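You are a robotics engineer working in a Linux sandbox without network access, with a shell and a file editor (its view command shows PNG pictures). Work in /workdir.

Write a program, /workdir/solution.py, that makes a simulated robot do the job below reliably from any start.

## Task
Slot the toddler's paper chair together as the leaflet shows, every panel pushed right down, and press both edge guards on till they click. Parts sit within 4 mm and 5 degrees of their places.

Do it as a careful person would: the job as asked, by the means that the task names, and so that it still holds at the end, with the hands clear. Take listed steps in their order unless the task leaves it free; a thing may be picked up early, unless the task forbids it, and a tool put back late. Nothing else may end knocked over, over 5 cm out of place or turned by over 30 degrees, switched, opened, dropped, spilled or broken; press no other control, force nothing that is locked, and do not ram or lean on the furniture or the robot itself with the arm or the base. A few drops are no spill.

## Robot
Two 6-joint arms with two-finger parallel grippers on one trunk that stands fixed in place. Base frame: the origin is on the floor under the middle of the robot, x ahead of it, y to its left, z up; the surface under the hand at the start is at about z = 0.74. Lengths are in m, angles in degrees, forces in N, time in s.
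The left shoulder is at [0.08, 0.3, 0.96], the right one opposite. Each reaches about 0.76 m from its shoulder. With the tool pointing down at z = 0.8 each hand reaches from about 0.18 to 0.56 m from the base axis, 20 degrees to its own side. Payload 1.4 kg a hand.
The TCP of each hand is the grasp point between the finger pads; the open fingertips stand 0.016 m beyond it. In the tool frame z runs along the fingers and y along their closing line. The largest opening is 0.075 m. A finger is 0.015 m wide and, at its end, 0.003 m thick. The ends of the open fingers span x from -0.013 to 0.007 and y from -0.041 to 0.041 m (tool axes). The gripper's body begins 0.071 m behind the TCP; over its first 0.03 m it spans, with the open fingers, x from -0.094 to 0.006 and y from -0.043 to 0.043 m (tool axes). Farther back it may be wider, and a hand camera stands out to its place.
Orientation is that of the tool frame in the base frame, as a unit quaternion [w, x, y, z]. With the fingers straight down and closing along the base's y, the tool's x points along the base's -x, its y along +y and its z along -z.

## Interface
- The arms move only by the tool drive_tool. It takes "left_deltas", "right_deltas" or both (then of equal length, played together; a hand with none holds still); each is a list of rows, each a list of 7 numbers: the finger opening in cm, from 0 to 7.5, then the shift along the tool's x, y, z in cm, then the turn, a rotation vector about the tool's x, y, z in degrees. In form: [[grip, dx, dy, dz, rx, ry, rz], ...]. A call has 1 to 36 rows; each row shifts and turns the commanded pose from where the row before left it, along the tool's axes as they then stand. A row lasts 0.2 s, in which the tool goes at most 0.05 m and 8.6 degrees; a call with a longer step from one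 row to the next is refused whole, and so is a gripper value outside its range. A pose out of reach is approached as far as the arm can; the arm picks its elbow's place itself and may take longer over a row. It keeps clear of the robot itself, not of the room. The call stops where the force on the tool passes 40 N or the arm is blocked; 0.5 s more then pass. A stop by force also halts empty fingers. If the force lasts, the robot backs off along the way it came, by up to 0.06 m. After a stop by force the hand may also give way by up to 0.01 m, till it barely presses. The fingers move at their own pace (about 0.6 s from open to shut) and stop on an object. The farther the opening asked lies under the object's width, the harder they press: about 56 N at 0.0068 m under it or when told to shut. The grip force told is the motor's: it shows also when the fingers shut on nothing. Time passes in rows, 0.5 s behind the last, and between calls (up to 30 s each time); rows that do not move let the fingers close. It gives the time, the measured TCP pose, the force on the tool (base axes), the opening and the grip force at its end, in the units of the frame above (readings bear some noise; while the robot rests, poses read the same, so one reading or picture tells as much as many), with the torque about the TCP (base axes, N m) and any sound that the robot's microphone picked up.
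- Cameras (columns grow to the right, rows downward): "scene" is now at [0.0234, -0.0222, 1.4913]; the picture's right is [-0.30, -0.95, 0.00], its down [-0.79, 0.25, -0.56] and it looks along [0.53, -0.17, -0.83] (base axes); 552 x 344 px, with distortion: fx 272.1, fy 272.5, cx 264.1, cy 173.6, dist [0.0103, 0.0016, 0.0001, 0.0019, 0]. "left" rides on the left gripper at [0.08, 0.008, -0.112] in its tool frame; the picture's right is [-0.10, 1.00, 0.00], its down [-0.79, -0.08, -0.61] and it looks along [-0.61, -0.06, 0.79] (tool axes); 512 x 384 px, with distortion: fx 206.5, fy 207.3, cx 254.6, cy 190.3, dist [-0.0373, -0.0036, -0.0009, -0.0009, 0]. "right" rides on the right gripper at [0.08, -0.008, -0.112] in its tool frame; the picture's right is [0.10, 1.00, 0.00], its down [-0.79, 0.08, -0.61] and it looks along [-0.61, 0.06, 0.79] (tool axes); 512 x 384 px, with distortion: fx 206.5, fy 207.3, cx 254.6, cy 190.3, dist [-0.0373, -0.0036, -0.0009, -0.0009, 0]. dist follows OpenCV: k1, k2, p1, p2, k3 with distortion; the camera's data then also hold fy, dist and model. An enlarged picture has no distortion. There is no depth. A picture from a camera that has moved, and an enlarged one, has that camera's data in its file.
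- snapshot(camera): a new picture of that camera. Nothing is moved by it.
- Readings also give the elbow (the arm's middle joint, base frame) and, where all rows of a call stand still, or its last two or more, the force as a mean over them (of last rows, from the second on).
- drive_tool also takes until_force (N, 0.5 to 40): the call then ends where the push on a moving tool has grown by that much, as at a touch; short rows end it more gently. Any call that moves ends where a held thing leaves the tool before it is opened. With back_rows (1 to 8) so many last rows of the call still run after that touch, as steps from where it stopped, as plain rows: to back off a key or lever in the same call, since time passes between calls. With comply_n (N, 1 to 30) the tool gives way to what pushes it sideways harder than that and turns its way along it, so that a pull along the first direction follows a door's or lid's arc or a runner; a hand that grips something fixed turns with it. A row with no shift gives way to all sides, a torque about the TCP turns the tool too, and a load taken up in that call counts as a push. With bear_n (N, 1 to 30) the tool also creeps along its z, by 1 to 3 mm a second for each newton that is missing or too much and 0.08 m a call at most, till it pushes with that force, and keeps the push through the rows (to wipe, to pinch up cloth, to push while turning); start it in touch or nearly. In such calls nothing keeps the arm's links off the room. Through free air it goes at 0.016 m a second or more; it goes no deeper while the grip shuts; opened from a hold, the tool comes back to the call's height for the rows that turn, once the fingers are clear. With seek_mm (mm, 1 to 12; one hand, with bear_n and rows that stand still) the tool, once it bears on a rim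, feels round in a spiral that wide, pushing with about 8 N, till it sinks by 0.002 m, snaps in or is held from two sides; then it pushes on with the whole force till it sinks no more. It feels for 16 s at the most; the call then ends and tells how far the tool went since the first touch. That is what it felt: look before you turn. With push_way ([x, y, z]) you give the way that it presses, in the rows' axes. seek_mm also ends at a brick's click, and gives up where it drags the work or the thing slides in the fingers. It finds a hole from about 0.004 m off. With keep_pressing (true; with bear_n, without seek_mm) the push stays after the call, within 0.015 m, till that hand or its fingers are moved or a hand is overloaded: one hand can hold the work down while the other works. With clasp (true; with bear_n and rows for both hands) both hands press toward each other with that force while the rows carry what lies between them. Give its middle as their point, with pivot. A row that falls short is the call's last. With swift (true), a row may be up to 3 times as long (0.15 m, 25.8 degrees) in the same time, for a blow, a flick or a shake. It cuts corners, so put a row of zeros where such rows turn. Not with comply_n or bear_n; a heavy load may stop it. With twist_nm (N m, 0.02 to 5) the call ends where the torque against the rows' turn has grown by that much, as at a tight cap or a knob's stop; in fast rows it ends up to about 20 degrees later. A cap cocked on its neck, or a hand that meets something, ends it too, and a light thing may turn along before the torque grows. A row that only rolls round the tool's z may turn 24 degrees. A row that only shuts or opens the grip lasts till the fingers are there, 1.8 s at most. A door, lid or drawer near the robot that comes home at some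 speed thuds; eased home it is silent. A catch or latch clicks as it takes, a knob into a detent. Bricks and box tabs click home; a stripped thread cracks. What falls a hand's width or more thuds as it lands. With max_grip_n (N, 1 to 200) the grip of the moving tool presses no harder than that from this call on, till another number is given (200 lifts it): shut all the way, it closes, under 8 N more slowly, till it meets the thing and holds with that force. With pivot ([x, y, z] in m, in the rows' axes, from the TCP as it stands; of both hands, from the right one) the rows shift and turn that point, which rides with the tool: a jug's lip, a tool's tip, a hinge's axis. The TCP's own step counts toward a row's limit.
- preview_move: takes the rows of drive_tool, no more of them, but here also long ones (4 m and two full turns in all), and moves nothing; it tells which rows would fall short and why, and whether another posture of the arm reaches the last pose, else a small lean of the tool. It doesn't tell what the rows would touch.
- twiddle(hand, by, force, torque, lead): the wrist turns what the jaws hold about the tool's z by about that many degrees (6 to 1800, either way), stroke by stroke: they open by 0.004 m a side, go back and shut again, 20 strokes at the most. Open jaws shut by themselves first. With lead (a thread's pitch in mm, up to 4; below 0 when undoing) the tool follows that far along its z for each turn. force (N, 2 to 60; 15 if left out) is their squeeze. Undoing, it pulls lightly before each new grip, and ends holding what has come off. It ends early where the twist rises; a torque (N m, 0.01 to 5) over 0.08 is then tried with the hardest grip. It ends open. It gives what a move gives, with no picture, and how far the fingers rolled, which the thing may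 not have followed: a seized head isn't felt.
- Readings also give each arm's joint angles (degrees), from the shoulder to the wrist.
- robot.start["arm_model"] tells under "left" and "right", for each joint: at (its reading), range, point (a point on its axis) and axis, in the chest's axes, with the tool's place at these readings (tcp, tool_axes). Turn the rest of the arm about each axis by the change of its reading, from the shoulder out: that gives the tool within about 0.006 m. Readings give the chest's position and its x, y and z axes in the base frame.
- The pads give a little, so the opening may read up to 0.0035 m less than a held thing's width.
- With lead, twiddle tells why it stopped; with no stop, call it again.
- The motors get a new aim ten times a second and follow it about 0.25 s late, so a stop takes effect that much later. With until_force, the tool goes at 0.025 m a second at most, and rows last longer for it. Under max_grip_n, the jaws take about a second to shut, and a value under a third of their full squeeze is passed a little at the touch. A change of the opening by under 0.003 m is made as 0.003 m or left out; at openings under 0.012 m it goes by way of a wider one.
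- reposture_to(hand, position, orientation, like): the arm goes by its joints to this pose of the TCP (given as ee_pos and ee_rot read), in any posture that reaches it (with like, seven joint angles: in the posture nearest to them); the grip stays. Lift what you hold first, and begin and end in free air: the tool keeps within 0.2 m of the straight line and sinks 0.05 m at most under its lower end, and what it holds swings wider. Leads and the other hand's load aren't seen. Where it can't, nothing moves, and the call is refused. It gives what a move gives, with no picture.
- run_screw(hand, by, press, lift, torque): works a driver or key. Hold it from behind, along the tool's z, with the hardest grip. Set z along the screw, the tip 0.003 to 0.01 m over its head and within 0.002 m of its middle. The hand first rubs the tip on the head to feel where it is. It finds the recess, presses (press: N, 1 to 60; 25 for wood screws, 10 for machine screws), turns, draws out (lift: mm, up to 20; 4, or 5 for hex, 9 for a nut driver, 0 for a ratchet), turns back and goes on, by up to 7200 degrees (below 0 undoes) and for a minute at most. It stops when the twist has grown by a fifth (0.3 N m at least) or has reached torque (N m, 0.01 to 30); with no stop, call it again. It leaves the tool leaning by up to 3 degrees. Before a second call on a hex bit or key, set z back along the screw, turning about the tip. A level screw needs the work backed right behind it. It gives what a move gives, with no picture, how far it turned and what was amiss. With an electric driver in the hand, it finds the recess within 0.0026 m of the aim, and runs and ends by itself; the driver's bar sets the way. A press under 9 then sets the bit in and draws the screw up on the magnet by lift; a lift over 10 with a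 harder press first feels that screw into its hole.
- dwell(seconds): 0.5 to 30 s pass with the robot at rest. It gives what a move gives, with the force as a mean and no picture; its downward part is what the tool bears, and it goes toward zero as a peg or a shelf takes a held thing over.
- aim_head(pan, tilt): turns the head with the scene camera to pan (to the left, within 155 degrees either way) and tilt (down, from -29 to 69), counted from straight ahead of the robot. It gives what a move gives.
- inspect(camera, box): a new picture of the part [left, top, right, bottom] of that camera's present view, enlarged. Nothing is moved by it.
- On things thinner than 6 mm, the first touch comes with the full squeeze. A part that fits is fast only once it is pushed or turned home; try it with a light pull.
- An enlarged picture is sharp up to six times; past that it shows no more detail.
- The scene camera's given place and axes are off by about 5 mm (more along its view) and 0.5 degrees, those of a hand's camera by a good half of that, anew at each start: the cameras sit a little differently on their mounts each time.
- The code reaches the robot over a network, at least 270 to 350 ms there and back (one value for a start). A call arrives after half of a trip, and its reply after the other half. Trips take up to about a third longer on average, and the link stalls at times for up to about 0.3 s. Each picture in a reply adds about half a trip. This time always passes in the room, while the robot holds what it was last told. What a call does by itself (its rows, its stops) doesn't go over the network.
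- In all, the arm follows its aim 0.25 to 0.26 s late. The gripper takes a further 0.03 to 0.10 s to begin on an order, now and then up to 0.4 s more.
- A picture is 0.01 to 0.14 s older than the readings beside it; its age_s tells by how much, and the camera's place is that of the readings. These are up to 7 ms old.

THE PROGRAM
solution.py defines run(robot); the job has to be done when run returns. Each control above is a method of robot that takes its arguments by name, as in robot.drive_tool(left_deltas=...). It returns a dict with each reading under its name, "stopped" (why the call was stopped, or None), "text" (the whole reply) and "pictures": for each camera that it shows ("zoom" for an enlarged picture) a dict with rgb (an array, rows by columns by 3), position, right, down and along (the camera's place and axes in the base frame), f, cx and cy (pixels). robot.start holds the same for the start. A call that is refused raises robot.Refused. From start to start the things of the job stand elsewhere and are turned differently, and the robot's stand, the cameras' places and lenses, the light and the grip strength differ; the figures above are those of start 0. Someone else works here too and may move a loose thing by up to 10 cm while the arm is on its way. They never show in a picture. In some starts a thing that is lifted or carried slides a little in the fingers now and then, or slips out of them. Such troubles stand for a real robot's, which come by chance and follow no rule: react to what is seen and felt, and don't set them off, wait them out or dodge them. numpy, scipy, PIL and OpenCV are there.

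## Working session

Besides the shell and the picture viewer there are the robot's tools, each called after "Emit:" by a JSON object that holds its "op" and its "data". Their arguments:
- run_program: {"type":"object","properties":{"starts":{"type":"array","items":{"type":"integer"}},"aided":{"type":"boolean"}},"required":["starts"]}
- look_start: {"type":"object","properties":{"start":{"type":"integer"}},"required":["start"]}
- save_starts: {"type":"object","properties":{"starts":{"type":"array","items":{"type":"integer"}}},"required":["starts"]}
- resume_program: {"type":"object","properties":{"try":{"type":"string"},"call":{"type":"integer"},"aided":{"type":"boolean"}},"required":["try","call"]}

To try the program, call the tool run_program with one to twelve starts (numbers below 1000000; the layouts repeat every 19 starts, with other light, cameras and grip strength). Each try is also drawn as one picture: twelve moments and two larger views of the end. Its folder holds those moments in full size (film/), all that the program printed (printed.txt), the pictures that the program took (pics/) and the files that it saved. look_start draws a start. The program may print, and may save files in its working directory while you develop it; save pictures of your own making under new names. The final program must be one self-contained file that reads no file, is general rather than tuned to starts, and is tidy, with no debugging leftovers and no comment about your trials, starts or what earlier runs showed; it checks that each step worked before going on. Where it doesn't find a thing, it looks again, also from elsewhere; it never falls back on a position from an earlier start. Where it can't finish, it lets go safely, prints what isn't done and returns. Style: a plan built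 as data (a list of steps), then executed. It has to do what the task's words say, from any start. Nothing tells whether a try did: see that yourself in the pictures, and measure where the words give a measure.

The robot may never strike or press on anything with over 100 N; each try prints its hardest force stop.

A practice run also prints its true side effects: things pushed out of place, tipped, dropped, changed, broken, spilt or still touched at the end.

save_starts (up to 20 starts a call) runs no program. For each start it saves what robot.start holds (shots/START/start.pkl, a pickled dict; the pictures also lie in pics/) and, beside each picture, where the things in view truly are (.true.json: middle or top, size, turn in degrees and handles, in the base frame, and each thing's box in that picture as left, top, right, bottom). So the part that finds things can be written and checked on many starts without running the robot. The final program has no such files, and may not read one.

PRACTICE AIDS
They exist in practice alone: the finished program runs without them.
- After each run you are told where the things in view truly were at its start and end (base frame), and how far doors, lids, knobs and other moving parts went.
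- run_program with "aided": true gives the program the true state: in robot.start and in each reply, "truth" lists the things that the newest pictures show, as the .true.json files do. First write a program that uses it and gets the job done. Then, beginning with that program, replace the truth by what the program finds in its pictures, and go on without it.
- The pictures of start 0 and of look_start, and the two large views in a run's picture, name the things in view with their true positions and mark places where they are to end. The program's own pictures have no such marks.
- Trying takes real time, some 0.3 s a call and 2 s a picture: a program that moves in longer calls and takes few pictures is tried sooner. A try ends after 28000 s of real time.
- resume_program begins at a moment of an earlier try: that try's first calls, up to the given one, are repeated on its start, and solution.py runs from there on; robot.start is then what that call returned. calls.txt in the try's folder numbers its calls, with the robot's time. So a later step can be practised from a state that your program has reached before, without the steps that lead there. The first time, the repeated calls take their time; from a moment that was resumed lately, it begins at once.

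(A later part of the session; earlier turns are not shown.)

```bash
cd /workdir/dev; cat src/70_panels.py src/75_slats.py
```

```text
# ---------------------------------------------------------------- slotting parts in from above

ALONG, ACROSS = 0, 1
SEATED_SPREAD = spread([1.2, 0.8, 5], [1.0, 1.5, 0.3])


def slotting_ease(cell, hand, part, place, grips):
    """For the two ways round in which a part fits its place, and for each grip: how easily a hand gets it there."""
    kind, obstacles = KINDS[part.shape], cell.fixtures(part)
    return np.array([hand.ease((raised(poses, kind.release), kind.width + 0.012, obstacles),
                               (raised(poses, kind.catches[0] + 0.025), kind.width, obstacles))
                     for poses in (tool_poses(cell.frame.T @ way, grips) for way in (place, place @ HALF_TURN))])


def slotting_grips(cell, hand, part, place):
    """The grips by the top with which a hand gets a part into its place, the best first."""
    grips = top_grips(part.shape)
    ease = slotting_ease(cell, hand, part, place, grips).max(0)
    return sorted((grip._replace(cost=grip.cost + 12 - e, final=True) for grip, e in zip(grips, ease) if e > 2),
                  key=lambda grip: grip.cost)


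def plan_top_grip(cell, hand, part, place):
    """The best grip for taking a part and slotting it in, and its ease."""
    kind, grips, plumb = KINDS[part.shape], top_grips(part.shape), righted(part, part.shape.hull[1, 2])
    if 3 * DEG < abs(lean_of(part)) < 20 * DEG:
        grips = grips + [grip._replace(T=plumb @ grip.T, back=part.T[2, :3], cost=grip.cost + 3) for grip in grips]
    poses = tool_poses(part.T, grips)
    ease = hand.ease((poses, kind.opening, cell.fixtures(part)), (raised(poses, 0.1), kind.opening, []),
                     (tool_poses(part.T, grips, 0.065), kind.opening, []))
    if not part.on and part.shape is not CHANNEL:
        ease[fingertip_gaps(cell, part, grips) < 1] = -99
    grips, ease = list(itertools.compress(grips, ease > -3)), ease[ease > -3]
    if not grips:
        return -99, None
    ease = np.minimum(ease, slotting_ease(cell, hand, part, place, grips).max(0))
    k = np.where(ease > 4, ease - 0.7 * np.array([grip.cost for grip in grips]), ease - 4).argmax()
    return ease[k], grips[k]._replace(final=True)


def post_watcher(cell, hand, spot, busy=(), steep=0.45):
    """Takes an idle hand to where its camera looks across the chair at a spot in it, clear of the busy bodies."""
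    if np.array_equal(hand.watching, spot):
        return
    random, count, target = np.random.default_rng(0), 5000, apply(cell.frame.T, spot)
    aside = random.uniform((-0.15, 0.13, 0.02), (0.03, 0.42, 0.22 + steep - 0.45), (count, 3)) * [1, hand.arm.sign, 1]
    eyes, distances = apply(cell.frame.T, spot + aside), np.linalg.norm(aside, axis=1)
    sights = unit(target - eyes)
    rays = unit(hand.camera.rays(random.uniform((0.22, 0.15), (0.78, 0.3), (count, 2)) * hand.camera.size))
    turns = (Rotation.from_rotvec(sights * random.uniform(-np.pi, np.pi, (count, 1)))
             * Rotation.from_rotvec(unit(np.cross(rays, sights)) * np.arccos((rays * sights).sum(1, keepdims=True))))
    poses = np.tile(np.eye(4), (count, 1, 1))
    poses[:, :3, :3], poses[:, :3, 3] = turns.as_matrix(), eyes - turns.apply(hand.camera.T[:3, 3])
    q, room = hand.offsets.reading(poses)
    costs = (7 * abs(aside[:, 0]) / distances + 8 * distances + 7 * steep * abs(aside[:, 2] / distances - steep)
             + 0.5 * np.linalg.norm(q - hand.joints(), axis=1) + 100 * (room < 6))
    best = np.argsort(costs)[:min(300, (room >= 6).sum())]
    if len(best):
        best = best[hand.room(q[best], [*cell.obstacles(hand), *busy], hand_balls(hand.opening)) > 0.035][:20]
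    if not len(best):
        raise Trouble(f"the {hand.side} hand finds no place to watch from")
    posts = apply(cell.frame.T, [(spot[0], y, spot[2]) for y in (-0.14, -0.1, 0.1, 0.14)])
    beside = apply(cell.frame.T, spot + np.outer((-0.017, 0.017), X))
    landmarks = apply(cell.frame.T, FRAME.middle[FRAME.middle[:, 2] > SEAT * MM])
    for k in best:
        own = hand.bodies(q[k])
        shown = hand.camera.holds(hand.camera.project(apply(inverse(poses[k]), landmarks)))
        costs[k] += (8 * hidden(beside, eyes[k], [*busy]).mean() + 2 * hidden(posts, cell.wide.T[:3, 3], own).sum()
                     - 3 * (shown & ~hidden(landmarks, eyes[k], [own[0], *busy])).mean())
    k = best[costs[best].argmin()]
    print("   watch", hand.side, (aside[k] / MM).round(), (q[k] / DEG).round(), round(costs[k], 1), len(best))
    hand.travel(q[k])
    hand.watching = spot


def holding(cell, hand, place, height=0.0):
    """The tool pose at which a hand holds its load so high above a place in the chair."""
    return raised(cell.frame.T @ place @ inverse(hand.hold), height)


def lower_in(cell, hand, place, catches, release, look_anew, within=3 * MM):
    """Lowers the held part into its slots in stages, to release above its place.

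    catches are the heights at which it can come down on a rim, each with the axis along which it is then likely off.
    There it is lifted a little, looked at and tried beside that spot.
    """
    part, beside, top = hand.load, np.zeros(3), catches[0][0]

    def above(height):
        return holding(cell, hand, place @ shift(beside), height)

    def lower(height):
        hand.straight(above(height), onward=True)
        print("   lowered", round(height / MM), (twist(cell.frame.T @ place, part.T) * [1e3, 1e3, 1e3, 57, 57, 57]).round(1))
        return twist(cell.frame.T @ place @ shift(beside), part.T)[:3]

    def passes(catch):
        goal = max(catch - 0.014, release)
        if hand.where()[2, 3] > above(catch + 0.009)[2, 3] and np.linalg.norm(lower(catch + 0.006)[:2]) > within / 2.5:
            lower(catch + 0.003)
        return any(lower(goal)[2] < max(goal + 0.004, catch - 0.007) for _ in range(2))

    hand.travel(shift(-cell.frame.T[:3, 0] * 0.01) @ above(top + 0.03 + 0.015 * hand.offsets.doubt(above(top))))
    close_in(hand, lambda: above(top + 0.014), look_anew, within)
    if part.shape is CHANNEL:  # the fingertips come down on its neighbours
        release = max(release, CHANNEL.hull[1, 2] - apply(inverse(hand.hold), FINGER_OUTLINE)[:, 2].min() + MM)
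    for catch, axis in catches:
        nudges = iter((0, 1, -1, 2, -2))
        while not passes(catch):
            hand.straight(above(catch + 0.014))
            nudge = next(nudges, None)
            if nudge is None:
                hand.straight(above(top + 0.02))
                raise Trouble(f"the {part.name} does not go into its slots")
            look_anew()
            beside[axis] = nudge * within
            hand.settle(above(catch + 0.014), within / 3)
    if catches[-1][0] - 0.014 > release + MM:
        lower(release)


def height_off(cell, part, place):
    """How far a part stands above or below its place, at its middle or halfway to an end."""
    points = part.shape.corners * [0.5, 0, 0]
    return abs(apply(part.T, points) - apply(cell.frame.T @ place, points))[:, 2].max()


def look_at_seat(cell, hand, part, place):
    """Finds a part that was let go at a place. Returns the share of its edges that agree."""
    views = cell.observe(hand, around(cell, part))
    return match(Freedom([part], part.T, SEATED_SPREAD), views, [part], cell.things, (0.3, 1, 3), 0.8)


def press_down(cell, part, place):
    """Presses with closed fingers on the top of a part, toward its higher end. Returns the hand that did it."""
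    options = list(itertools.product((0, 25, 75, 100), (-20, -10, 0, 10, 20, 30, 65, 75, 85), (90, -90)))
    top, end = part.shape.hull[1, 2], np.sign(part.T[2, 0]) or 1
    best_spot = 100 if abs(part.T[2, 0]) > DEG else 0
    touches = np.array([top_grip([end * spot * MM, 0, top], tilt * DEG, spin * DEG)
                        @ shift([0.002, 0, -0.015] if tilt < 45 else [-0.005, 0, -0.007]) for spot, tilt, spin in options])
    poses, costs = part.T @ touches, np.array([abs(tilt) / 30 + abs(spot - best_spot) / 40 for spot, tilt, _ in options])
    ease = np.array([hand.ease((raised(poses, 0.04), 0, []), (poses, 0, cell.fixtures(part))) for hand in cell.hands])
    h, k = np.unravel_index((ease - costs * (ease > 4) - 8 * (ease <= 4)).argmax(), ease.shape)
    if ease[h, k] < 0:
        raise Trouble(f"the top of the {part.name} cannot be reached")
    hand, touch = cell.hands[h], inverse(cell.frame.T) @ poses[k]
    cell.make_way(hand)
    hand.travel(raised(poses[k], 0.04), 0)
    close_in(hand, lambda: raised(cell.frame.T @ touch, 0.02), lambda: look(cell, hand, around(cell, part)))
    for height in (0.008, -0.006):
        hand.straight(raised(cell.frame.T @ touch, height), onward=True)
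    hand.push(-8 * Z)
    hand.withdraw(Z * 0.045)
    return hand


def see_home(cell, hand, part, place, find=look_at_seat, mend=press_down):
    """Makes sure that a part is right down in its slots."""
    for attempt in range(4):
        hand = mend(cell, part, place) if attempt else hand
        part.T = cell.frame.T @ place
        share = find(cell, hand, part, place)
        print("   seated", round(share, 2), (twist(cell.frame.T @ place, part.T) * [1e3, 1e3, 1e3, 57, 57, 57]).round(1))
        if share < 0.5:
            break
        if height_off(cell, part, place) < 3.2 * MM:
            return
    part.on = None
    raise Trouble(f"the {part.name} is not seen right down in its slots")


def take_by_top(cell, hand, parts, place):
    """Picks up the handiest of these parts, if the hand can slot it in with the same grip."""
    (ease, grip), part = max(((plan_top_grip(cell, hand, part, place), part) for part in parts),
                             key=lambda option: min(option[0][0], 6) + 100 * option[1].T[1, 3])
    if ease >= (0 if part.on or part.shape is CHANNEL and abs(lean_of(part)) < 30 * DEG else 4):
        print("   grip", hand.side, round(ease), round(grip.T[0, 3] / MM), round(np.arcsin(grip.T[0, 2]) / DEG), round(np.arcsin(grip.T[1, 2]) / DEG))
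        cell.make_way(hand)
        pick_up(cell, hand, part, grip)
    return part


def fetch(cell, name, place):
    """Gets a part of this name into a hand, by its top. One that has fallen over goes by both hands."""
    part = cell.holder() and cell.holder().load
    if not part:
        parts, hand = cell.waiting(name), getattr(cell, KINDS[SHAPES[name]].side)
        get_bearings(cell, hand, parts[0].on or parts[len(parts) // 2])
        part = take_by_top(cell, hand, parts, place)
        if not hand.load:
            get_bearings(cell, cell.other(hand), cell.frame)
            take_by_top(cell, cell.other(hand), [part], place)
    if not cell.holder() or not cell.holder().last_grip.final:
        pass_along(cell, part, {hand: slotting_grips(cell, hand, part, place) for hand in cell.hands})
        cell.make_way(cell.holder())


def slot_in(cell, name, place):
    """Lowers a cross bar, rib or channel into its slots."""
    kind = KINDS[SHAPES[name]]
    hand = getattr(cell, kind.side)
    if not cell.placed(name, place):
        fetch(cell, name, place)
        hand = cell.holder()
        part, grip = hand.load, hand.last_grip._replace(T=inverse(hand.hold))
        way = (place, place @ HALF_TURN)[slotting_ease(cell, hand, part, place, [grip]).argmax()]
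        lower_in(cell, hand, way, list(zip(kind.catches, (ACROSS, ALONG))), kind.release,
                 lambda: look(cell, hand, around(cell, part)))
        let_go(hand, cell.frame)
        part.T = cell.frame.T @ place
        hand.straight(raised(hand.where(), 0.055))
    see_home(cell, hand, cell.placed(name, place), place)


def around(cell, part):
    """Points that the scene camera should take in to show a part and the chair under it."""
    seat = list(itertools.product((-0.148, 0.148), (-0.125, 0.125), [SEAT * MM - 0.04]))
    return np.vstack([part.corners(), apply(cell.frame.T, seat)])


def cube_round(point, reach=0.03):
    return point + reach * np.array(list(itertools.product((-1, 1), repeat=3)))


def in_chair(x, y, z, turn=0):
    return pose(Z * turn * DEG, np.array([x, y, z]) * MM)


# ---------------------------------------------------------------- back slats

SLAT_WIDTH = 0.052
SLAT_NOTCH = 0.016
SLAT_RELEASE = 0.019
HELD_SLAT_SPREAD = spread(4, [1, 1, 1])
SEATED_SLAT_SPREAD = spread([2.5, 0.5, 3], [0.7, 0.8, 0.15])
SLAT_SEATS = [np.eye(4), *(shift([s * 0.005, 0, SLAT_NOTCH]) for s in (-1, 1)),  # home, beside its notches, one end up
              *(pose(Y * s * SLAT_NOTCH / 0.24, Z * SLAT_NOTCH / 2) for s in (-1, 1))]


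def slat_stroke(place):
    """How far above its place a slat is clear of its slots."""
    step_top = max(box[1, 2] for box in FRAME.boxes if abs(box[1, 0] - place[0, 3] + 4 * MM) < MM)
    return step_top + SLAT_WIDTH / 2 - place[2, 3]


def plan_edge_grips(cell, slat, place, pitch=5):
    """How easily the right hand gets a slat to its place, and its best grips for that, across the long edges.

    The fingers point only a little down, or the slat may topple between them.
    """
    grips = []
    for spot, swing in itertools.product(range(-30, 31, 15), range(-30, 31, 10)):
        T = backed(pose(Z * swing * DEG, X * spot * MM) @ pose(-X * (90 + pitch) * DEG) @ HALF_TURN, 0.004)
        grips.append(Grip(T, -T[:3, 2], SLAT_WIDTH, 0.075, EDGE_FORCE, abs(spot) / 15 + abs(swing) / 8, True))
    poses, obstacles = tool_poses(cell.frame.T @ place, grips), cell.fixtures(slat)
    lowest = raised(poses, SLAT_RELEASE + 0.006)  # the lower finger may come close to what is under it
    ease = cell.right.ease((lowest, SLAT_WIDTH + 0.006, obstacles),
                           (backed(lowest, 0.03), SLAT_WIDTH + 0.006, obstacles),
                           (raised(poses, slat_stroke(place) + 0.025), SLAT_WIDTH, obstacles))
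    costs = np.array([grip.cost for grip in grips]) + 2 * (12 - ease)
    order = np.argsort(costs)
    return ease[order[0]], [grips[k]._replace(cost=costs[k]) for k in order[:8] if costs[k] < costs.min() + 5]


def slot_mouth(place):
    """The middle of the upper end of a slat's left slot."""
    return np.array([place[0, 3], SIDE_Y * MM, place[2, 3] + slat_stroke(place) - SLAT_WIDTH / 2])


def watch_slat(cell, slat, place, sigma, guesses):
    """Measures a slat from beyond its left end. Returns the share of its edges that agree."""
    mouth = apply(cell.frame.T, slot_mouth(place))
    detail = np.vstack([slat.corners(), cube_round(mouth)])
    return cell.measure(cell.left, slat, sigma, around(cell, slat), detail, guesses)


def find_seated_slat(cell, _, slat, place):
    if cell.left.watching is None:
        cell.make_way(cell.left)
    post_watcher(cell, cell.left, slot_mouth(place))
    return watch_slat(cell, slat, place, SEATED_SLAT_SPREAD, SLAT_SEATS)


def watch_held_slat(cell, slat, place):
    if watch_slat(cell, slat, place, HELD_SLAT_SPREAD, SLAT_SEATS[:1]) < 0.55:
        raise Unclear(f"the {slat.name} is not seen over its slots")


def draw_out(hand):
    """Draws the lower finger from under a slat. It sinks meanwhile, so that it cannot bind and drag the chair along."""
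    T = hand.where()
    back = -unit(T[:3, 2] * [1, 1, 0])
    hand.straight(shift(0.016 * back - 0.004 * Z) @ T, 0.03, onward=True)
    print("   drawn", ((hand.where() - T)[:3, 3] / MM).round(1), round(-np.arcsin(T[2, 2]) / DEG))
    hand.straight(shift(0.012 * back) @ backed(hand.where(), 0.03), 0.05, onward=True)


def release_slat(cell, slat, place):
    """Shifts a slat in its slots till it stands over its notches, and lets it drop into them."""
    hand = cell.right
    for _ in range(3):
        watch_held_slat(cell, slat, place)
        off = twist(cell.frame.T @ place, slat.T)
        print("   over notches", (off * [1e3, 1e3, 1e3, 57, 57, 57]).round(1))
        if abs(off[0]) < 1.5 * MM:
            break
        hand.settle(shift(-off[0] * slat.T[:3, 0] + max(0, SLAT_RELEASE - off[2]) * Z) @ hand.where())
    let_go(hand, cell.frame, 0.004)
    slat.T = cell.frame.T @ place
    hand.opening += 0.003
    draw_out(hand)


def lower_slat(cell, slat, place):
    """Lowers a slat by its edges till the slots guide it, while the left hand watches."""
    hand, stroke = cell.right, slat_stroke(place)
    busy = hand.bodies_at(holding(cell, hand, place, stroke + 0.04), holding(cell, hand, place))
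    post_watcher(cell, cell.left, slot_mouth(place), busy)
    lower_in(cell, hand, place, [(stroke, ALONG), (stroke - SLAT_NOTCH, ACROSS)], SLAT_RELEASE,
             lambda: watch_held_slat(cell, slat, place))
    release_slat(cell, slat, place)


def mend_slat(cell, slat, place):
    """Presses a slat down; one that sits beside its notches is taken by the edges again and moved over them."""
    off, hand, balls = twist(cell.frame.T @ place, slat.T), cell.right, hand_balls(cell.right.opening)
    if clearance(carried(hand.where()[None], balls), balls[:, 3], [slat])[0] < 0.01:
        draw_out(hand)
        return hand
    if off[2] < SLAT_NOTCH - 0.004:
        return press_down(cell, slat, place)
    grip = plan_edge_grips(cell, slat, place, pitch=15)[1][0]
    hand.take(slat, grasp(cell, hand, slat, grip._replace(opening=SLAT_WIDTH + 0.012)))
    hand.settle(raised(hand.where(), 0.004))
    release_slat(cell, slat, place)
    return hand


def slot_slat(cell, name, place):
    """Brings a back slat to its slots by way of both hands."""
    if not cell.placed(name, place):
        slat = cell.waiting(name)[0]
        if not cell.right.load or not cell.right.last_grip.final:
            ease, grips = plan_edge_grips(cell, slat, place)
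            print("   edge grip", round(ease, 1))
            if ease < 0:
                raise Trouble(f"the place of the {name} cannot be reached")
            if slat.on is not cell.stand:
                grips += [grip._replace(T=HALF_TURN @ grip.T, back=HALF_TURN[:3, :3] @ grip.back) for grip in grips]
            pass_along(cell, slat, {cell.left: [], cell.right: grips})
        if cell.right.hold[2, 1] < 0:
            cell.right.take(slat, cell.right.hold @ HALF_TURN)
        lower_slat(cell, slat, place)
    see_home(cell, cell.left, cell.placed(name, place), place, find_seated_slat, mend_slat)
```

```bash
cd /workdir/dev; cat src/80_guards.py src/85_frame.py src/90_run.py
```

```text
# ---------------------------------------------------------------- edge guards

RESTS = [pose(X * roll * DEG, Z * height * MM) for roll, height in ((0, 8.5), (90, 6.5), (-90, 6.5), (180, 8.5))]
LYING_SPREAD = spread(2.5, 3)
SIDEWAYS_SPREAD = spread([3, 0.3, 3], [0.3, 1.5, 0.3])
GUARD_DEPTH = 0.012
CLICK_FORCES = (26, 33, 40, 48)


def floor_under(cell, view, pixel):
    """The height of seat, stand or table, whichever a small thing at this pixel lies on."""
    for body, height, half in ((cell.frame, SEAT_TOP, (0.135, 0.15)), (cell.stand, PLATE, STAND.hull[1, :2])):
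        floor = TABLE_TOP + height * MM
        local = apply(inverse(body.T), view.on_level(pixel, floor + 0.008)[0])
        seated = body is cell.stand or any(part.shape is CHANNEL for part in cell.group(body))
        if seated and (abs(local[:2]) < half).all():
            return floor
    return TABLE_TOP


def green_spots(cell, view):
    """The pixels of each green patch that no known thing accounts for, largest first."""
    mask = (view.colour_map("green") > 0.4).astype(np.uint8)
    for body in cell.things:
        if body.colour == "green":
            outline = cv2.convexHull(view.project(body.corners()).astype(np.int32))
            cv2.fillConvexPoly(mask, outline, 0)
            cv2.polylines(mask, [outline], True, 0, 5)
    count, labels = cv2.connectedComponents(cv2.morphologyEx(mask, cv2.MORPH_OPEN, np.ones((2, 2), np.uint8)))
    spots = [np.argwhere(labels == k)[:, ::-1] for k in range(1, count)]
    return sorted((s for s in spots if 60 < len(s) * (850 / view.f) ** 2 < 2500), key=len, reverse=True)


def guard_faces(T, eye, rays):
    """For each ray, a number for the face of a guard that it meets; 0 for none."""
    start, rays = apply(inverse(T), eye), (rays @ T[:3, :3])[:, None] + 1e-9
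    ends = (GUARD.boxes[:, 0] - start) / rays, (GUARD.boxes[:, 1] - start) / rays
    entries = np.minimum(*ends)
    depths = np.where(entries.max(2) < np.maximum(*ends).min(2), entries.max(2), 9)
    index, box = np.arange(len(rays)), depths.argmin(1)
    axis = entries[index, box].argmax(1)
    inner = abs(start[axis] + depths[index, box] * rays[index, 0, axis]) < GUARD.hull[1, axis] - MM
    return (depths[index, box] < 9) * (1 + axis + 3 * inner)


def seam_lead(view, T):
    """For a guard on its side: how much plainer a seam shows next to its closed edge, where it belongs, than opposite."""
    across = np.outer((1, -1), np.arange(3.25, 6.1, 0.25))[..., None, None] * Z
    points = apply(T, (across + np.linspace(-14, 14, 29)[:, None] * X + Y * 6.3 * T[2, 1]) * MM)
    tones = cv2.remap(view.tones[..., 1], view.project(points).reshape(-1, 29, 2).astype(np.float32), None, cv2.INTER_LINEAR)
    tones = tones.mean(1).reshape(2, -1)
    closed, opened = abs(2 * tones[:, 3:-3] - tones[:, 6:] - tones[:, :-6]).max(1)
    return (closed - opened) * abs(T[2, 1])


def fit_guard(cell, view, spot):
    """The pose of a guard, on any of its faces at about a spot, that best explains the picture; and how well, up to 1."""
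    outline = view.project(apply(spot, np.array(list(itertools.product((-25, 25), (-14, 14), (0, 19)))) * MM))
    pixels = np.argwhere(cv2.fillConvexPoly(np.zeros(view.size[::-1]), cv2.convexHull(outline.astype(np.int32)), 1))[:, ::-1]
    pixels, eye = pixels[::len(pixels) // 4000 + 1], view.T[:3, 3]
    others = [body for body in cell.things + view.covers if body.on or body.shape is not GUARD]
    pixels = pixels[~hidden(view.on_level(pixels, spot[2, 3] + 0.017), eye, others)]
    red, tone, _ = view.tones[pixels[:, 1], pixels[:, 0]].T
    green, rays = np.clip((tone - red - 0.2) / 0.15, 0, 1), view.rays(pixels)

    def merit(T):
        faces = guard_faces(T, eye, rays)
        means = np.bincount(faces, green * tone, 7) / (np.bincount(faces, green, 7) + 1e-6)
        means[4:] = means[4:].clip(None, means[1:4].max() - 0.4)
        alike = np.exp(-((tone - means[faces]) / 0.3) ** 2)
        return (green * (faces > 0) * alike).sum() / (np.maximum(green, faces > 0).sum() + 1e-6)

    fits = []
    for rest, swing in itertools.product(RESTS, (-15, 15)):
        T = spot @ pose(Z * swing * DEG)
        best = merit(T @ rest)
        for size in (3, 3, 3, 1.5, 1.5, 1.5, 0.7, 0.7, 0.3):
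            for step in np.vstack([np.diag(spread(size, 3 * size))[[0, 1, 5]] * sign for sign in (1, -1)]):
                value = merit(moved(T, step) @ rest)
                if value > best:
                    best, T = value, moved(T, step)
        fits.append((best + 4 * np.clip(seam_lead(view, T @ rest), -0.03, 0), T @ rest))
    print("   fits", np.round([max(a[0], b[0]) for a, b in zip(fits[::2], fits[1::2])], 2))
    return max(fits, key=lambda fit: fit[0])


def spot_of(cell, view, patch):
    """The place and direction of a small long patch, on what it lies on."""
    floor = floor_under(cell, view, patch.mean(0))
    points = view.on_level(patch, floor + 0.01)[:, :2]
    along = np.linalg.eigh(np.cov(points.T))[1][:, 1]
    return pose(Z * np.arctan2(along[1], along[0]), [*points.mean(0), floor])


def find_guards(cell):
    """Finds the guards that lie loose, first at the stand's front, then farther round."""
    cell.things = [b for b in cell.things if b.on or b.shape is not GUARD]
    for body, x, half in ((cell.stand, -0.1, 0.13), (cell.frame, 0, 0.25), (cell.stand, 0, 0.28)):
        square = apply(body.T, list(itertools.product((x - half, x + half), (-half, half), [0])))
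        view = cell.head_view(square)
        for patch in green_spots(cell, view)[:4]:
            close = cell.head_view(view.on_level(patch, TABLE_TOP))
            for spot in [spot_of(cell, close, patch) for patch in green_spots(cell, close)[:2]]:
                merit, T = fit_guard(cell, close, spot)
                print("   guard", round(merit, 2), T[:3, 3].round(3), round(heading(T) / DEG), T[2, :3].round(1))
                if merit > 0.72:
                    cell.things.append(Body("guard", GUARD, T, "green"))
            if sum(b.shape is GUARD for b in cell.things) >= 2:
                return cell.waiting("guard")
    return cell.waiting("guard")


def guard_grips():
    """Tool poses on a guard by its sides or ends, the openings that they need, and what each costs."""
    options = list(itertools.product((0, 180, 90, -90), range(-180, 180, 10)))
    grips = np.array([backed(top_grip([0, 0, 0], tilt * DEG, spin * DEG), 0.011) for spin, tilt in options])
    return grips, np.array([0.013 if spin in (0, 180) else 0.036 for spin, _ in options])


def clear_of(floor, poses, gap=1.5 * MM):
    """Tool poses raised where the fingers would come closer to a floor than gap."""
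    poses = np.array(poses).reshape(-1, 4, 4)
    poses[:, 2, 3] += (floor + gap - carried(poses, FINGER_OUTLINE)[..., 2].min(1)).clip(0, 0.008)
    return poses


def bottom_of(T):
    return apply(T, GUARD.corners)[:, 2].min()


def plan_guard_move(cell, guard, place):
    """The next move on the easiest way of a guard to its post: hand, grip, width, and where to set it down.

    It may have to be stood on the seat and taken anew, to turn it over or to reach the post.
    """
    grips, widths = guard_grips()
    spots = [(x, y) for x in (-115, -60) for y in (-90, -30, 30, 90)]
    rests = [guard.T, *(cell.frame.T @ place @ way for way in (np.eye(4), HALF_TURN))]
    rests += [cell.frame.T @ in_chair(x, y, SEAT_TOP, yaw) @ rest
              for (x, y), yaw, rest in itertools.product(spots, range(0, 360, 20), RESTS[:3]) if x < -100 or yaw % 60 == 0]
    poses = np.array([clear_of(bottom_of(T), T @ grips) for T in rests])
    obstacles, costs = cell.fixtures(guard), np.full((2, len(rests), len(grips)), np.inf)
    for (h, hand), width in itertools.product(enumerate(cell.hands), set(widths)):
        some = poses[:, widths == width].reshape(-1, 4, 4)
        ease = hand.ease((raised(some, 0.035), width + 0.024, []), (some, width + 0.024, obstacles)).reshape(len(rests), -1)
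        costs[h][:, widths == width] = np.where(ease > 2, 6 / ease.clip(2, 9) + (width > 0.02) * 0.2, np.inf)
    for h, post, g in zip(*np.nonzero(np.isfinite(costs[:, 1:3]))):
        hand = cell.hands[h]
        q = hand.offsets.reading(poses[1 + post, g])[0][0]
        costs[h, 1 + post, g] += 25 * np.linalg.norm(twist(*hand.arm.forward([q, hand.leaning(q, -10 * Z)])[0])[:3])
    to_go = np.full(len(rests), np.inf)
    to_go[1:3] = 0
    for _ in range(3):
        onward = costs + to_go[:, None]
        whole = costs + onward.min(1, keepdims=True) + 1
        to_go[3:] = whole.min((0, 2))[3:]
    h, g = np.unravel_index(whole[:, 0].argmin(), (2, len(grips)))
    if guard.on:
        h, g = cell.hands.index(guard.on), np.einsum("nij,ji->n", grips[:, :3, :3], guard.on.hold[:3, :3]).argmax()
    rest = 1 + onward[h, 1:, g].argmin()
    if not np.isfinite(onward[h, rest, g] if guard.on else whole[h, 0, g]):
        raise Trouble("no way is found to bring a guard to its post")
    return cell.hands[h], grips[g], widths[g], inverse(cell.frame.T) @ rests[rest]


def look_at_guard(cell, hand, guard):
    middle = guard.T[:3, 3]
    look(cell, hand, cube_round(middle, 0.08), [] if hand.load else [(guard, LYING_SPREAD)], cube_round(middle))


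def take_guard(cell, hand, guard, grip, width):
    def at_guard(height=0.0):
        return raised(clear_of(bottom_of(guard.T), raised(guard.T @ grip, -0.002))[0], height)

    hand.travel(at_guard(0.04), width + 0.024)
    close_in(hand, lambda: at_guard(0.028), lambda: look_at_guard(cell, hand, guard), 4 * MM)
    reach_for(hand, guard, at_guard())
    hand.take(guard, close_on(hand, guard, Grip(grip, Z, width, width + 0.024, 200, 0)))
    hand.straight(raised(hand.where(), 0.04))


def set_guard_down(cell, hand, guard, rest):
    def at_rest(height=0.0):
        return raised(clear_of(bottom_of(cell.frame.T @ rest), cell.frame.T @ rest @ inverse(hand.hold))[0], height)

    hand.travel(at_rest(0.035))
    with contextlib.suppress(Unclear):
        close_in(hand, lambda: at_rest(0.02), lambda: look_at_guard(cell, hand, guard), 6 * MM)
    hand.straight(at_rest(-0.002), until_force=8)
    let_go(hand, None, 0.02)
    hand.straight(raised(hand.where(), 0.035))


def watch_guard(cell, watcher, guard):
    middle = guard.T[:3, 3]
    if cell.measure(watcher, guard, SIDEWAYS_SPREAD, cube_round(middle, 0.08), cube_round(middle, 0.04)) < 0.45:
        raise Unclear("the guard is not seen over its post")


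def click_guard_on(cell, hand, guard, place):
    """Sets the held guard on its post while the other hand watches, and pushes ever harder till it clicks."""
    watcher = cell.other(hand)

    def above(height):
        return holding(cell, hand, place, height)

    def look_anew():
        look_at_guard(cell, hand, guard)
        watch_guard(cell, watcher, guard)

    def centre():
        for within in (1.8, 1.8, 2.2, 3):
            watch_guard(cell, watcher, guard)
            tell("on")
            along, _, up = twist(cell.frame.T @ place, guard.T)[:3]
            if abs(along) < within * MM and up < 0.007:
                return
            for height in (0.006, 0.005, 0):
                hand.straight(above(height), onward=True)
        raise Trouble("the guard does not sit on its post")

    def tell(*what):
        print("   press", *what, (twist(cell.frame.T @ place, guard.T) * [1e3, 1e3, 1e3, 57, 57, 57]).round(1), hand.tells("contact_force"), cell.heard)

    cell.heard = ""
    post_watcher(cell, watcher, place[:3, 3], hand.bodies_at(above(0.06), above(0)))
    lower_in(cell, hand, place, [(GUARD_DEPTH, ACROSS)], 0.001, look_anew, 1.5 * MM)
    for force in CLICK_FORCES:
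        centre()
        hand.push(force * cell.frame.T[:3, :3] @ [-0.05, -0.07 * np.sign(place[1, 3]), -1])
        tell(force)
        if "snap" in cell.heard or "click" in cell.heard:
            let_go(hand, cell.frame, 0.02)
            guard.T = cell.frame.T @ place
            return hand.withdraw(Z * 0.035)
    raise Trouble("the guard does not click")


def choose_guard(cell, place):
    """The guard in a hand, or else the nearest one that can be brought to a post; and its next move."""
    if cell.holder():
        return cell.holder().load, plan_guard_move(cell, cell.holder().load, place)
    for hand in cell.hands:
        hand.park()
    for guard in sorted(find_guards(cell), key=lambda guard: np.linalg.norm((guard.T - cell.frame.T @ place)[1:3, 3])):
        with contextlib.suppress(Trouble):
            return guard, plan_guard_move(cell, guard, place)
    raise Trouble("no guard can be brought to its post")


def put_guard_on(cell, _, place):
    """Brings a guard to a post, by way of the seat where need be, and presses it on."""
    for _ in range(6):
        if cell.placed("guard", place):
            return
        guard, (hand, grip, width, rest) = choose_guard(cell, place)
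        print("   move", hand.side, width, grip[:3, 2].round(2), rest[:3, 3].round(3), round(heading(rest) / DEG), rest[2, :3].round())
        if not hand.load:
            take_guard(cell, hand, guard, grip, width)
        if rest[2, 3] > 0.3:
            click_guard_on(cell, hand, guard, rest)
        else:
            set_guard_down(cell, hand, guard, rest)
    raise Trouble("the guard does not get to its post")


# ---------------------------------------------------------------- pulling the frame within reach

FOOTPRINT = np.array([(x, y, 5) for x in np.linspace(-148, 148, 16) for y in (-SIDE_Y - 3, SIDE_Y + 3)]) * MM


def step_ease(cell, step):
    """How easily a step can be done with the frame where it is now."""
    if step.do is put_guard_on:
        grips, widths = guard_grips()
        poses = cell.frame.T @ step.place @ grips[widths < 0.02]
        return max(hand.ease((raised(poses, 0.03), 0.03, []), (poses, 0.03, cell.fixtures())).max() for hand in cell.hands)
    parts = cell.waiting(step.part)
    if step.do is slot_slat:
        return plan_edge_grips(cell, parts[0], step.place)[0]
    things = cell.things
    part = sorted(parts, key=lambda part: part.T[1, 3])[-1 if step.place[0, 3] < -0.1 else 0]
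    cell.things = [b for b in things if b is part or not b.on]
    ease = plan_top_grip(cell, getattr(cell, KINDS[part.shape].side), part, step.place)[0]
    cell.things = things
    return ease


def best_frame_pose(cell, steps):
    """The nearest pose, with a free way to it, at which the frame is well within reach for all steps; None if it is now."""
    home, steps = cell.frame.T, list(steps)
    neighbours = [b for b in cell.fixtures(cell.frame) if b is not TABLE]

    def gap(poses):
        points = carried(poses, np.vstack([FOOTPRINT, FOOTPRINT + Z * 0.035]))
        return clearance(points, np.zeros(points.shape[1]), neighbours)

    moves = np.array(list(itertools.product(range(0, -140, -15), range(-45, 46, 15), [0], [0], [0], range(-28, 29, 4))))
    costs = np.hypot(moves[:, 0], moves[:, 1]) / 40 + abs(moves[:, 5]) / 12
    moves = moves * spread(1, 1)
    ways = np.min([gap(np.array([moved(home, move * share) for move in moves])) for share in (0.3, 0.65, 1)], axis=0)
    free = ways >= min(0.014, gap(home[None])[0] - 2 * MM)
    best = -np.inf, None
    for cost, move in sorted(zip(costs[free], moves[free]), key=lambda option: option[0]):
        cell.frame.T, merit = moved(home, move), 10 - cost
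        for step in steps[:]:
            if merit <= best[0]:
                break
            ease = step_ease(cell, step) - cost + 3 * (not cost)
            if ease < merit:
                merit = ease
                steps.sort(key=lambda other: other is not step)
        if merit > best[0]:
            best = merit, cell.frame.T if cost else None
    cell.frame.T = home
    print("   frame", round(best[0], 1), best[1] is not None and (twist(home, best[1]) * [1e3, 1e3, 1e3, 57, 57, 57]).round())
    return best[1]


def drag_frame(cell, goal):
    """Takes the frame by the top edge of a side and slides it over the table."""
    options = list(itertools.product((-58.5, -8.5), range(-20, 61, 10), (0, 180)))
    choices = []
    for hand in cell.hands:
        grips = np.array([top_grip(np.array([x, hand.arm.sign * SIDE_Y, SEAT - 8]) * MM, tilt * DEG, spin * DEG)
                          for x, tilt, spin in options])
        others = cell.fixtures(cell.frame)
        ease = hand.ease((raised(cell.frame.T @ grips, 0.075), 0.026, []), (cell.frame.T @ grips, 0.026, cell.fixtures()),
                         (goal @ grips, 0.026, others))
        choices += [(e - abs(tilt - 20) / 20 + x / 50, hand, grip) for e, grip, (x, tilt, _) in zip(ease, grips, options)]
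    _, hand, grip = max(choices, key=lambda choice: choice[0])
    cell.make_way(hand)
    get_bearings(cell, hand, cell.frame)
    start = cell.frame.T
    grasp(cell, hand, cell.frame, Grip(grip, Z, 0.006, 0.026, 200, 0))
    hand.straight(goal @ inverse(start) @ hand.offsets.true(hand.aim())[0][0], until_force=20)
    hand.grip(0.026)
    cell.frame.T = goal
    hand.straight(raised(hand.where(), 0.05))
    hand.park()
    cell.survey()


def bring_frame_near(cell, *_):
    """Looks the table over, and draws the frame nearer if some place in it is out of reach."""
    if not cell.beyond:
        cell.survey()
    for _ in range(3):
        goal = best_frame_pose(cell, [step for step in PLAN if step.place is not None])
        if goal is None:
            return
        drag_frame(cell, goal)
        print("   dragged", (twist(goal, cell.frame.T) * [1e3, 1e3, 1e3, 57, 57, 57]).round())


# ---------------------------------------------------------------- the plan

def still_there(cell, step):
    """Whether the scene camera shows the part of a step in its place; the seat hides bars and ribs."""
    part = cell.placed(step.part, step.place)
    if not part or part.shape in (BAR, RIB):
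        return bool(part)
    probe, others = Body(part.name, part.shape, part.T), [body for body in cell.things if body is not part]
    share = match(Freedom([probe], probe.T, spread([1, 1, 2], 0.6)), [cell.head_view(part.corners())], [probe], others, (0.3, 1), 0.8)
    print("   checked", step.part, round(share, 2), (twist(part.T, probe.T) * [1e3, 1e3, 1e3, 57, 57, 57]).round(1))
    if share < 0.45 and part.shape is GUARD:
        part.on = None
    return share > 0.45 and height_off(cell, probe, step.place) < 3.2 * MM


def check_chair(cell, *_):
    """With the hands clear, looks every part over, and sees to one that is not in its place any more."""
    for hand in cell.hands:
        hand.park()
    cell.survey()
    for step in PLAN[1:-1]:
        if not still_there(cell, step):
            step.do(cell, step.part, step.place)
            step_back(cell)


Step = collections.namedtuple("Step", "part do place")
TRIES = 5
PLAN = [
    Step("frame", bring_frame_near, None),
    Step("rear bar", slot_in, in_chair(BAR_X[1], 0, 109, 90)),
    Step("front bar", slot_in, in_chair(BAR_X[0], 0, 109, 90)),
    Step("right rib", slot_in, in_chair(-33.5, RIB_Y[0], 119)),
    Step("middle rib", slot_in, in_chair(-33.5, RIB_Y[1], 119)),
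    Step("left rib", slot_in, in_chair(-33.5, RIB_Y[2], 119)),
    *(Step("channel", slot_in, in_chair(x, 0, 133.5, 90)) for x in CHANNEL_X),
    *(Step(f"{colour} slat", slot_slat, in_chair(x, 0, foot + 10, -90))
      for colour, x, foot in zip(("green", "yellow", "red"), SLAT_X, SLAT_FOOT)),
    *(Step("guard", put_guard_on, in_chair(131.5, y, 340.5)) for y in (-SIDE_Y, SIDE_Y)),
    Step("whole chair", check_chair, None),
]


def shed(cell, hand):
    """Lowers and lets go a part that slipped and was caught again in some unknown way."""
    poses = np.array([raised(hand.where(), -depth) for depth in np.arange(0, 0.2, 0.01)])
    free = np.cumprod(hand.ease((poses, 0.075, cell.obstacles(hand))) > 10).sum()
    hand.straight(poses[max(0, free - 2)], until_force=8)
    hand.grip(0.075)


def step_back(cell):
    """Takes the hands out of the way: upward, but backward from astride a slat."""
    for hand in cell.hands:
        if not hand.load and not hand.opening and hand.tells("opening") > 3 * MM and hand.grip(0) > 3 * MM:
            shed(cell, hand)
        if not hand.parked() and hand.watching is None:
            T = hand.where()
            way = -T[:3, 2] if abs(T[2, 1]) > 0.7 and not hand.load else Z
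            ways = [way * d for d in (0.02, 0.04, 0.06) if hand.offsets.reading(shift(way * d) @ T)[1][0] > 1]
            if ways:
                hand.withdraw(ways[-1], until_force=20)
    first, second = sorted(cell.hands, key=lambda hand: hand.watching is None)
    with contextlib.suppress(Trouble):
        first.park()
    second.park()
    first.park()


def set_aside(cell, hand):
    """Puts what a hand still holds down on a free part of the table."""
    part = hand.load
    places = np.array([pose(Z * yaw * DEG, [x, y, 0]) @ pose(rest[:3, :3]) for rest in (RESTS[0], part.T) for x, y, yaw in itertools.product(
        np.arange(0.26, 0.6, 0.04), np.arange(-0.6, 0.6, 0.04), range(0, 360, 30))])
    places[:, 2, 3] = TABLE_TOP + 0.015 - carried(places, part.shape.corners)[..., 2].min(1)
    obstacles, poses = cell.fixtures(part), places @ inverse(hand.hold)
    ease = np.minimum(hand.ease((poses, hand.width + 0.012, obstacles)),
                      clearance(carried(places, part.shape.balls), part.shape.balls[:, 3], obstacles) / MM)
    if ease.max() < 0:
        raise Trouble(f"no free place is found for the {part.name}")
    hand.travel(raised(poses[ease.argmax()], 0.02))
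    hand.straight(raised(poses[ease.argmax()], -0.015), until_force=8)
    let_go(hand, None)


def carry_out(cell, step):
    """Does a step; after a trouble, steps back, finds everything anew and tries again."""
    for attempt in range(TRIES):
        try:
            if attempt:
                step_back(cell)
                cell.survey()
            step.do(cell, step.part, step.place)
            return True
        except (Trouble, ValueError) as trouble:
            print(f"{step.part}: {trouble}")
    return False


def give_up(cell, steps):
    for hand in cell.hands:
        with contextlib.suppress(Trouble, ValueError):
            step_back(cell)
            if hand.load:
                set_aside(cell, hand)
                step_back(cell)
    print("Not done:", ", ".join(step.part for step in steps))


def run(robot):
    cell = Cell(robot)
    cell.open_view()
    for index, step in enumerate(PLAN):
        if not carry_out(cell, step):
            return give_up(cell, PLAN[index:])
    print("The chair is slotted together and both guards have clicked on.")
```

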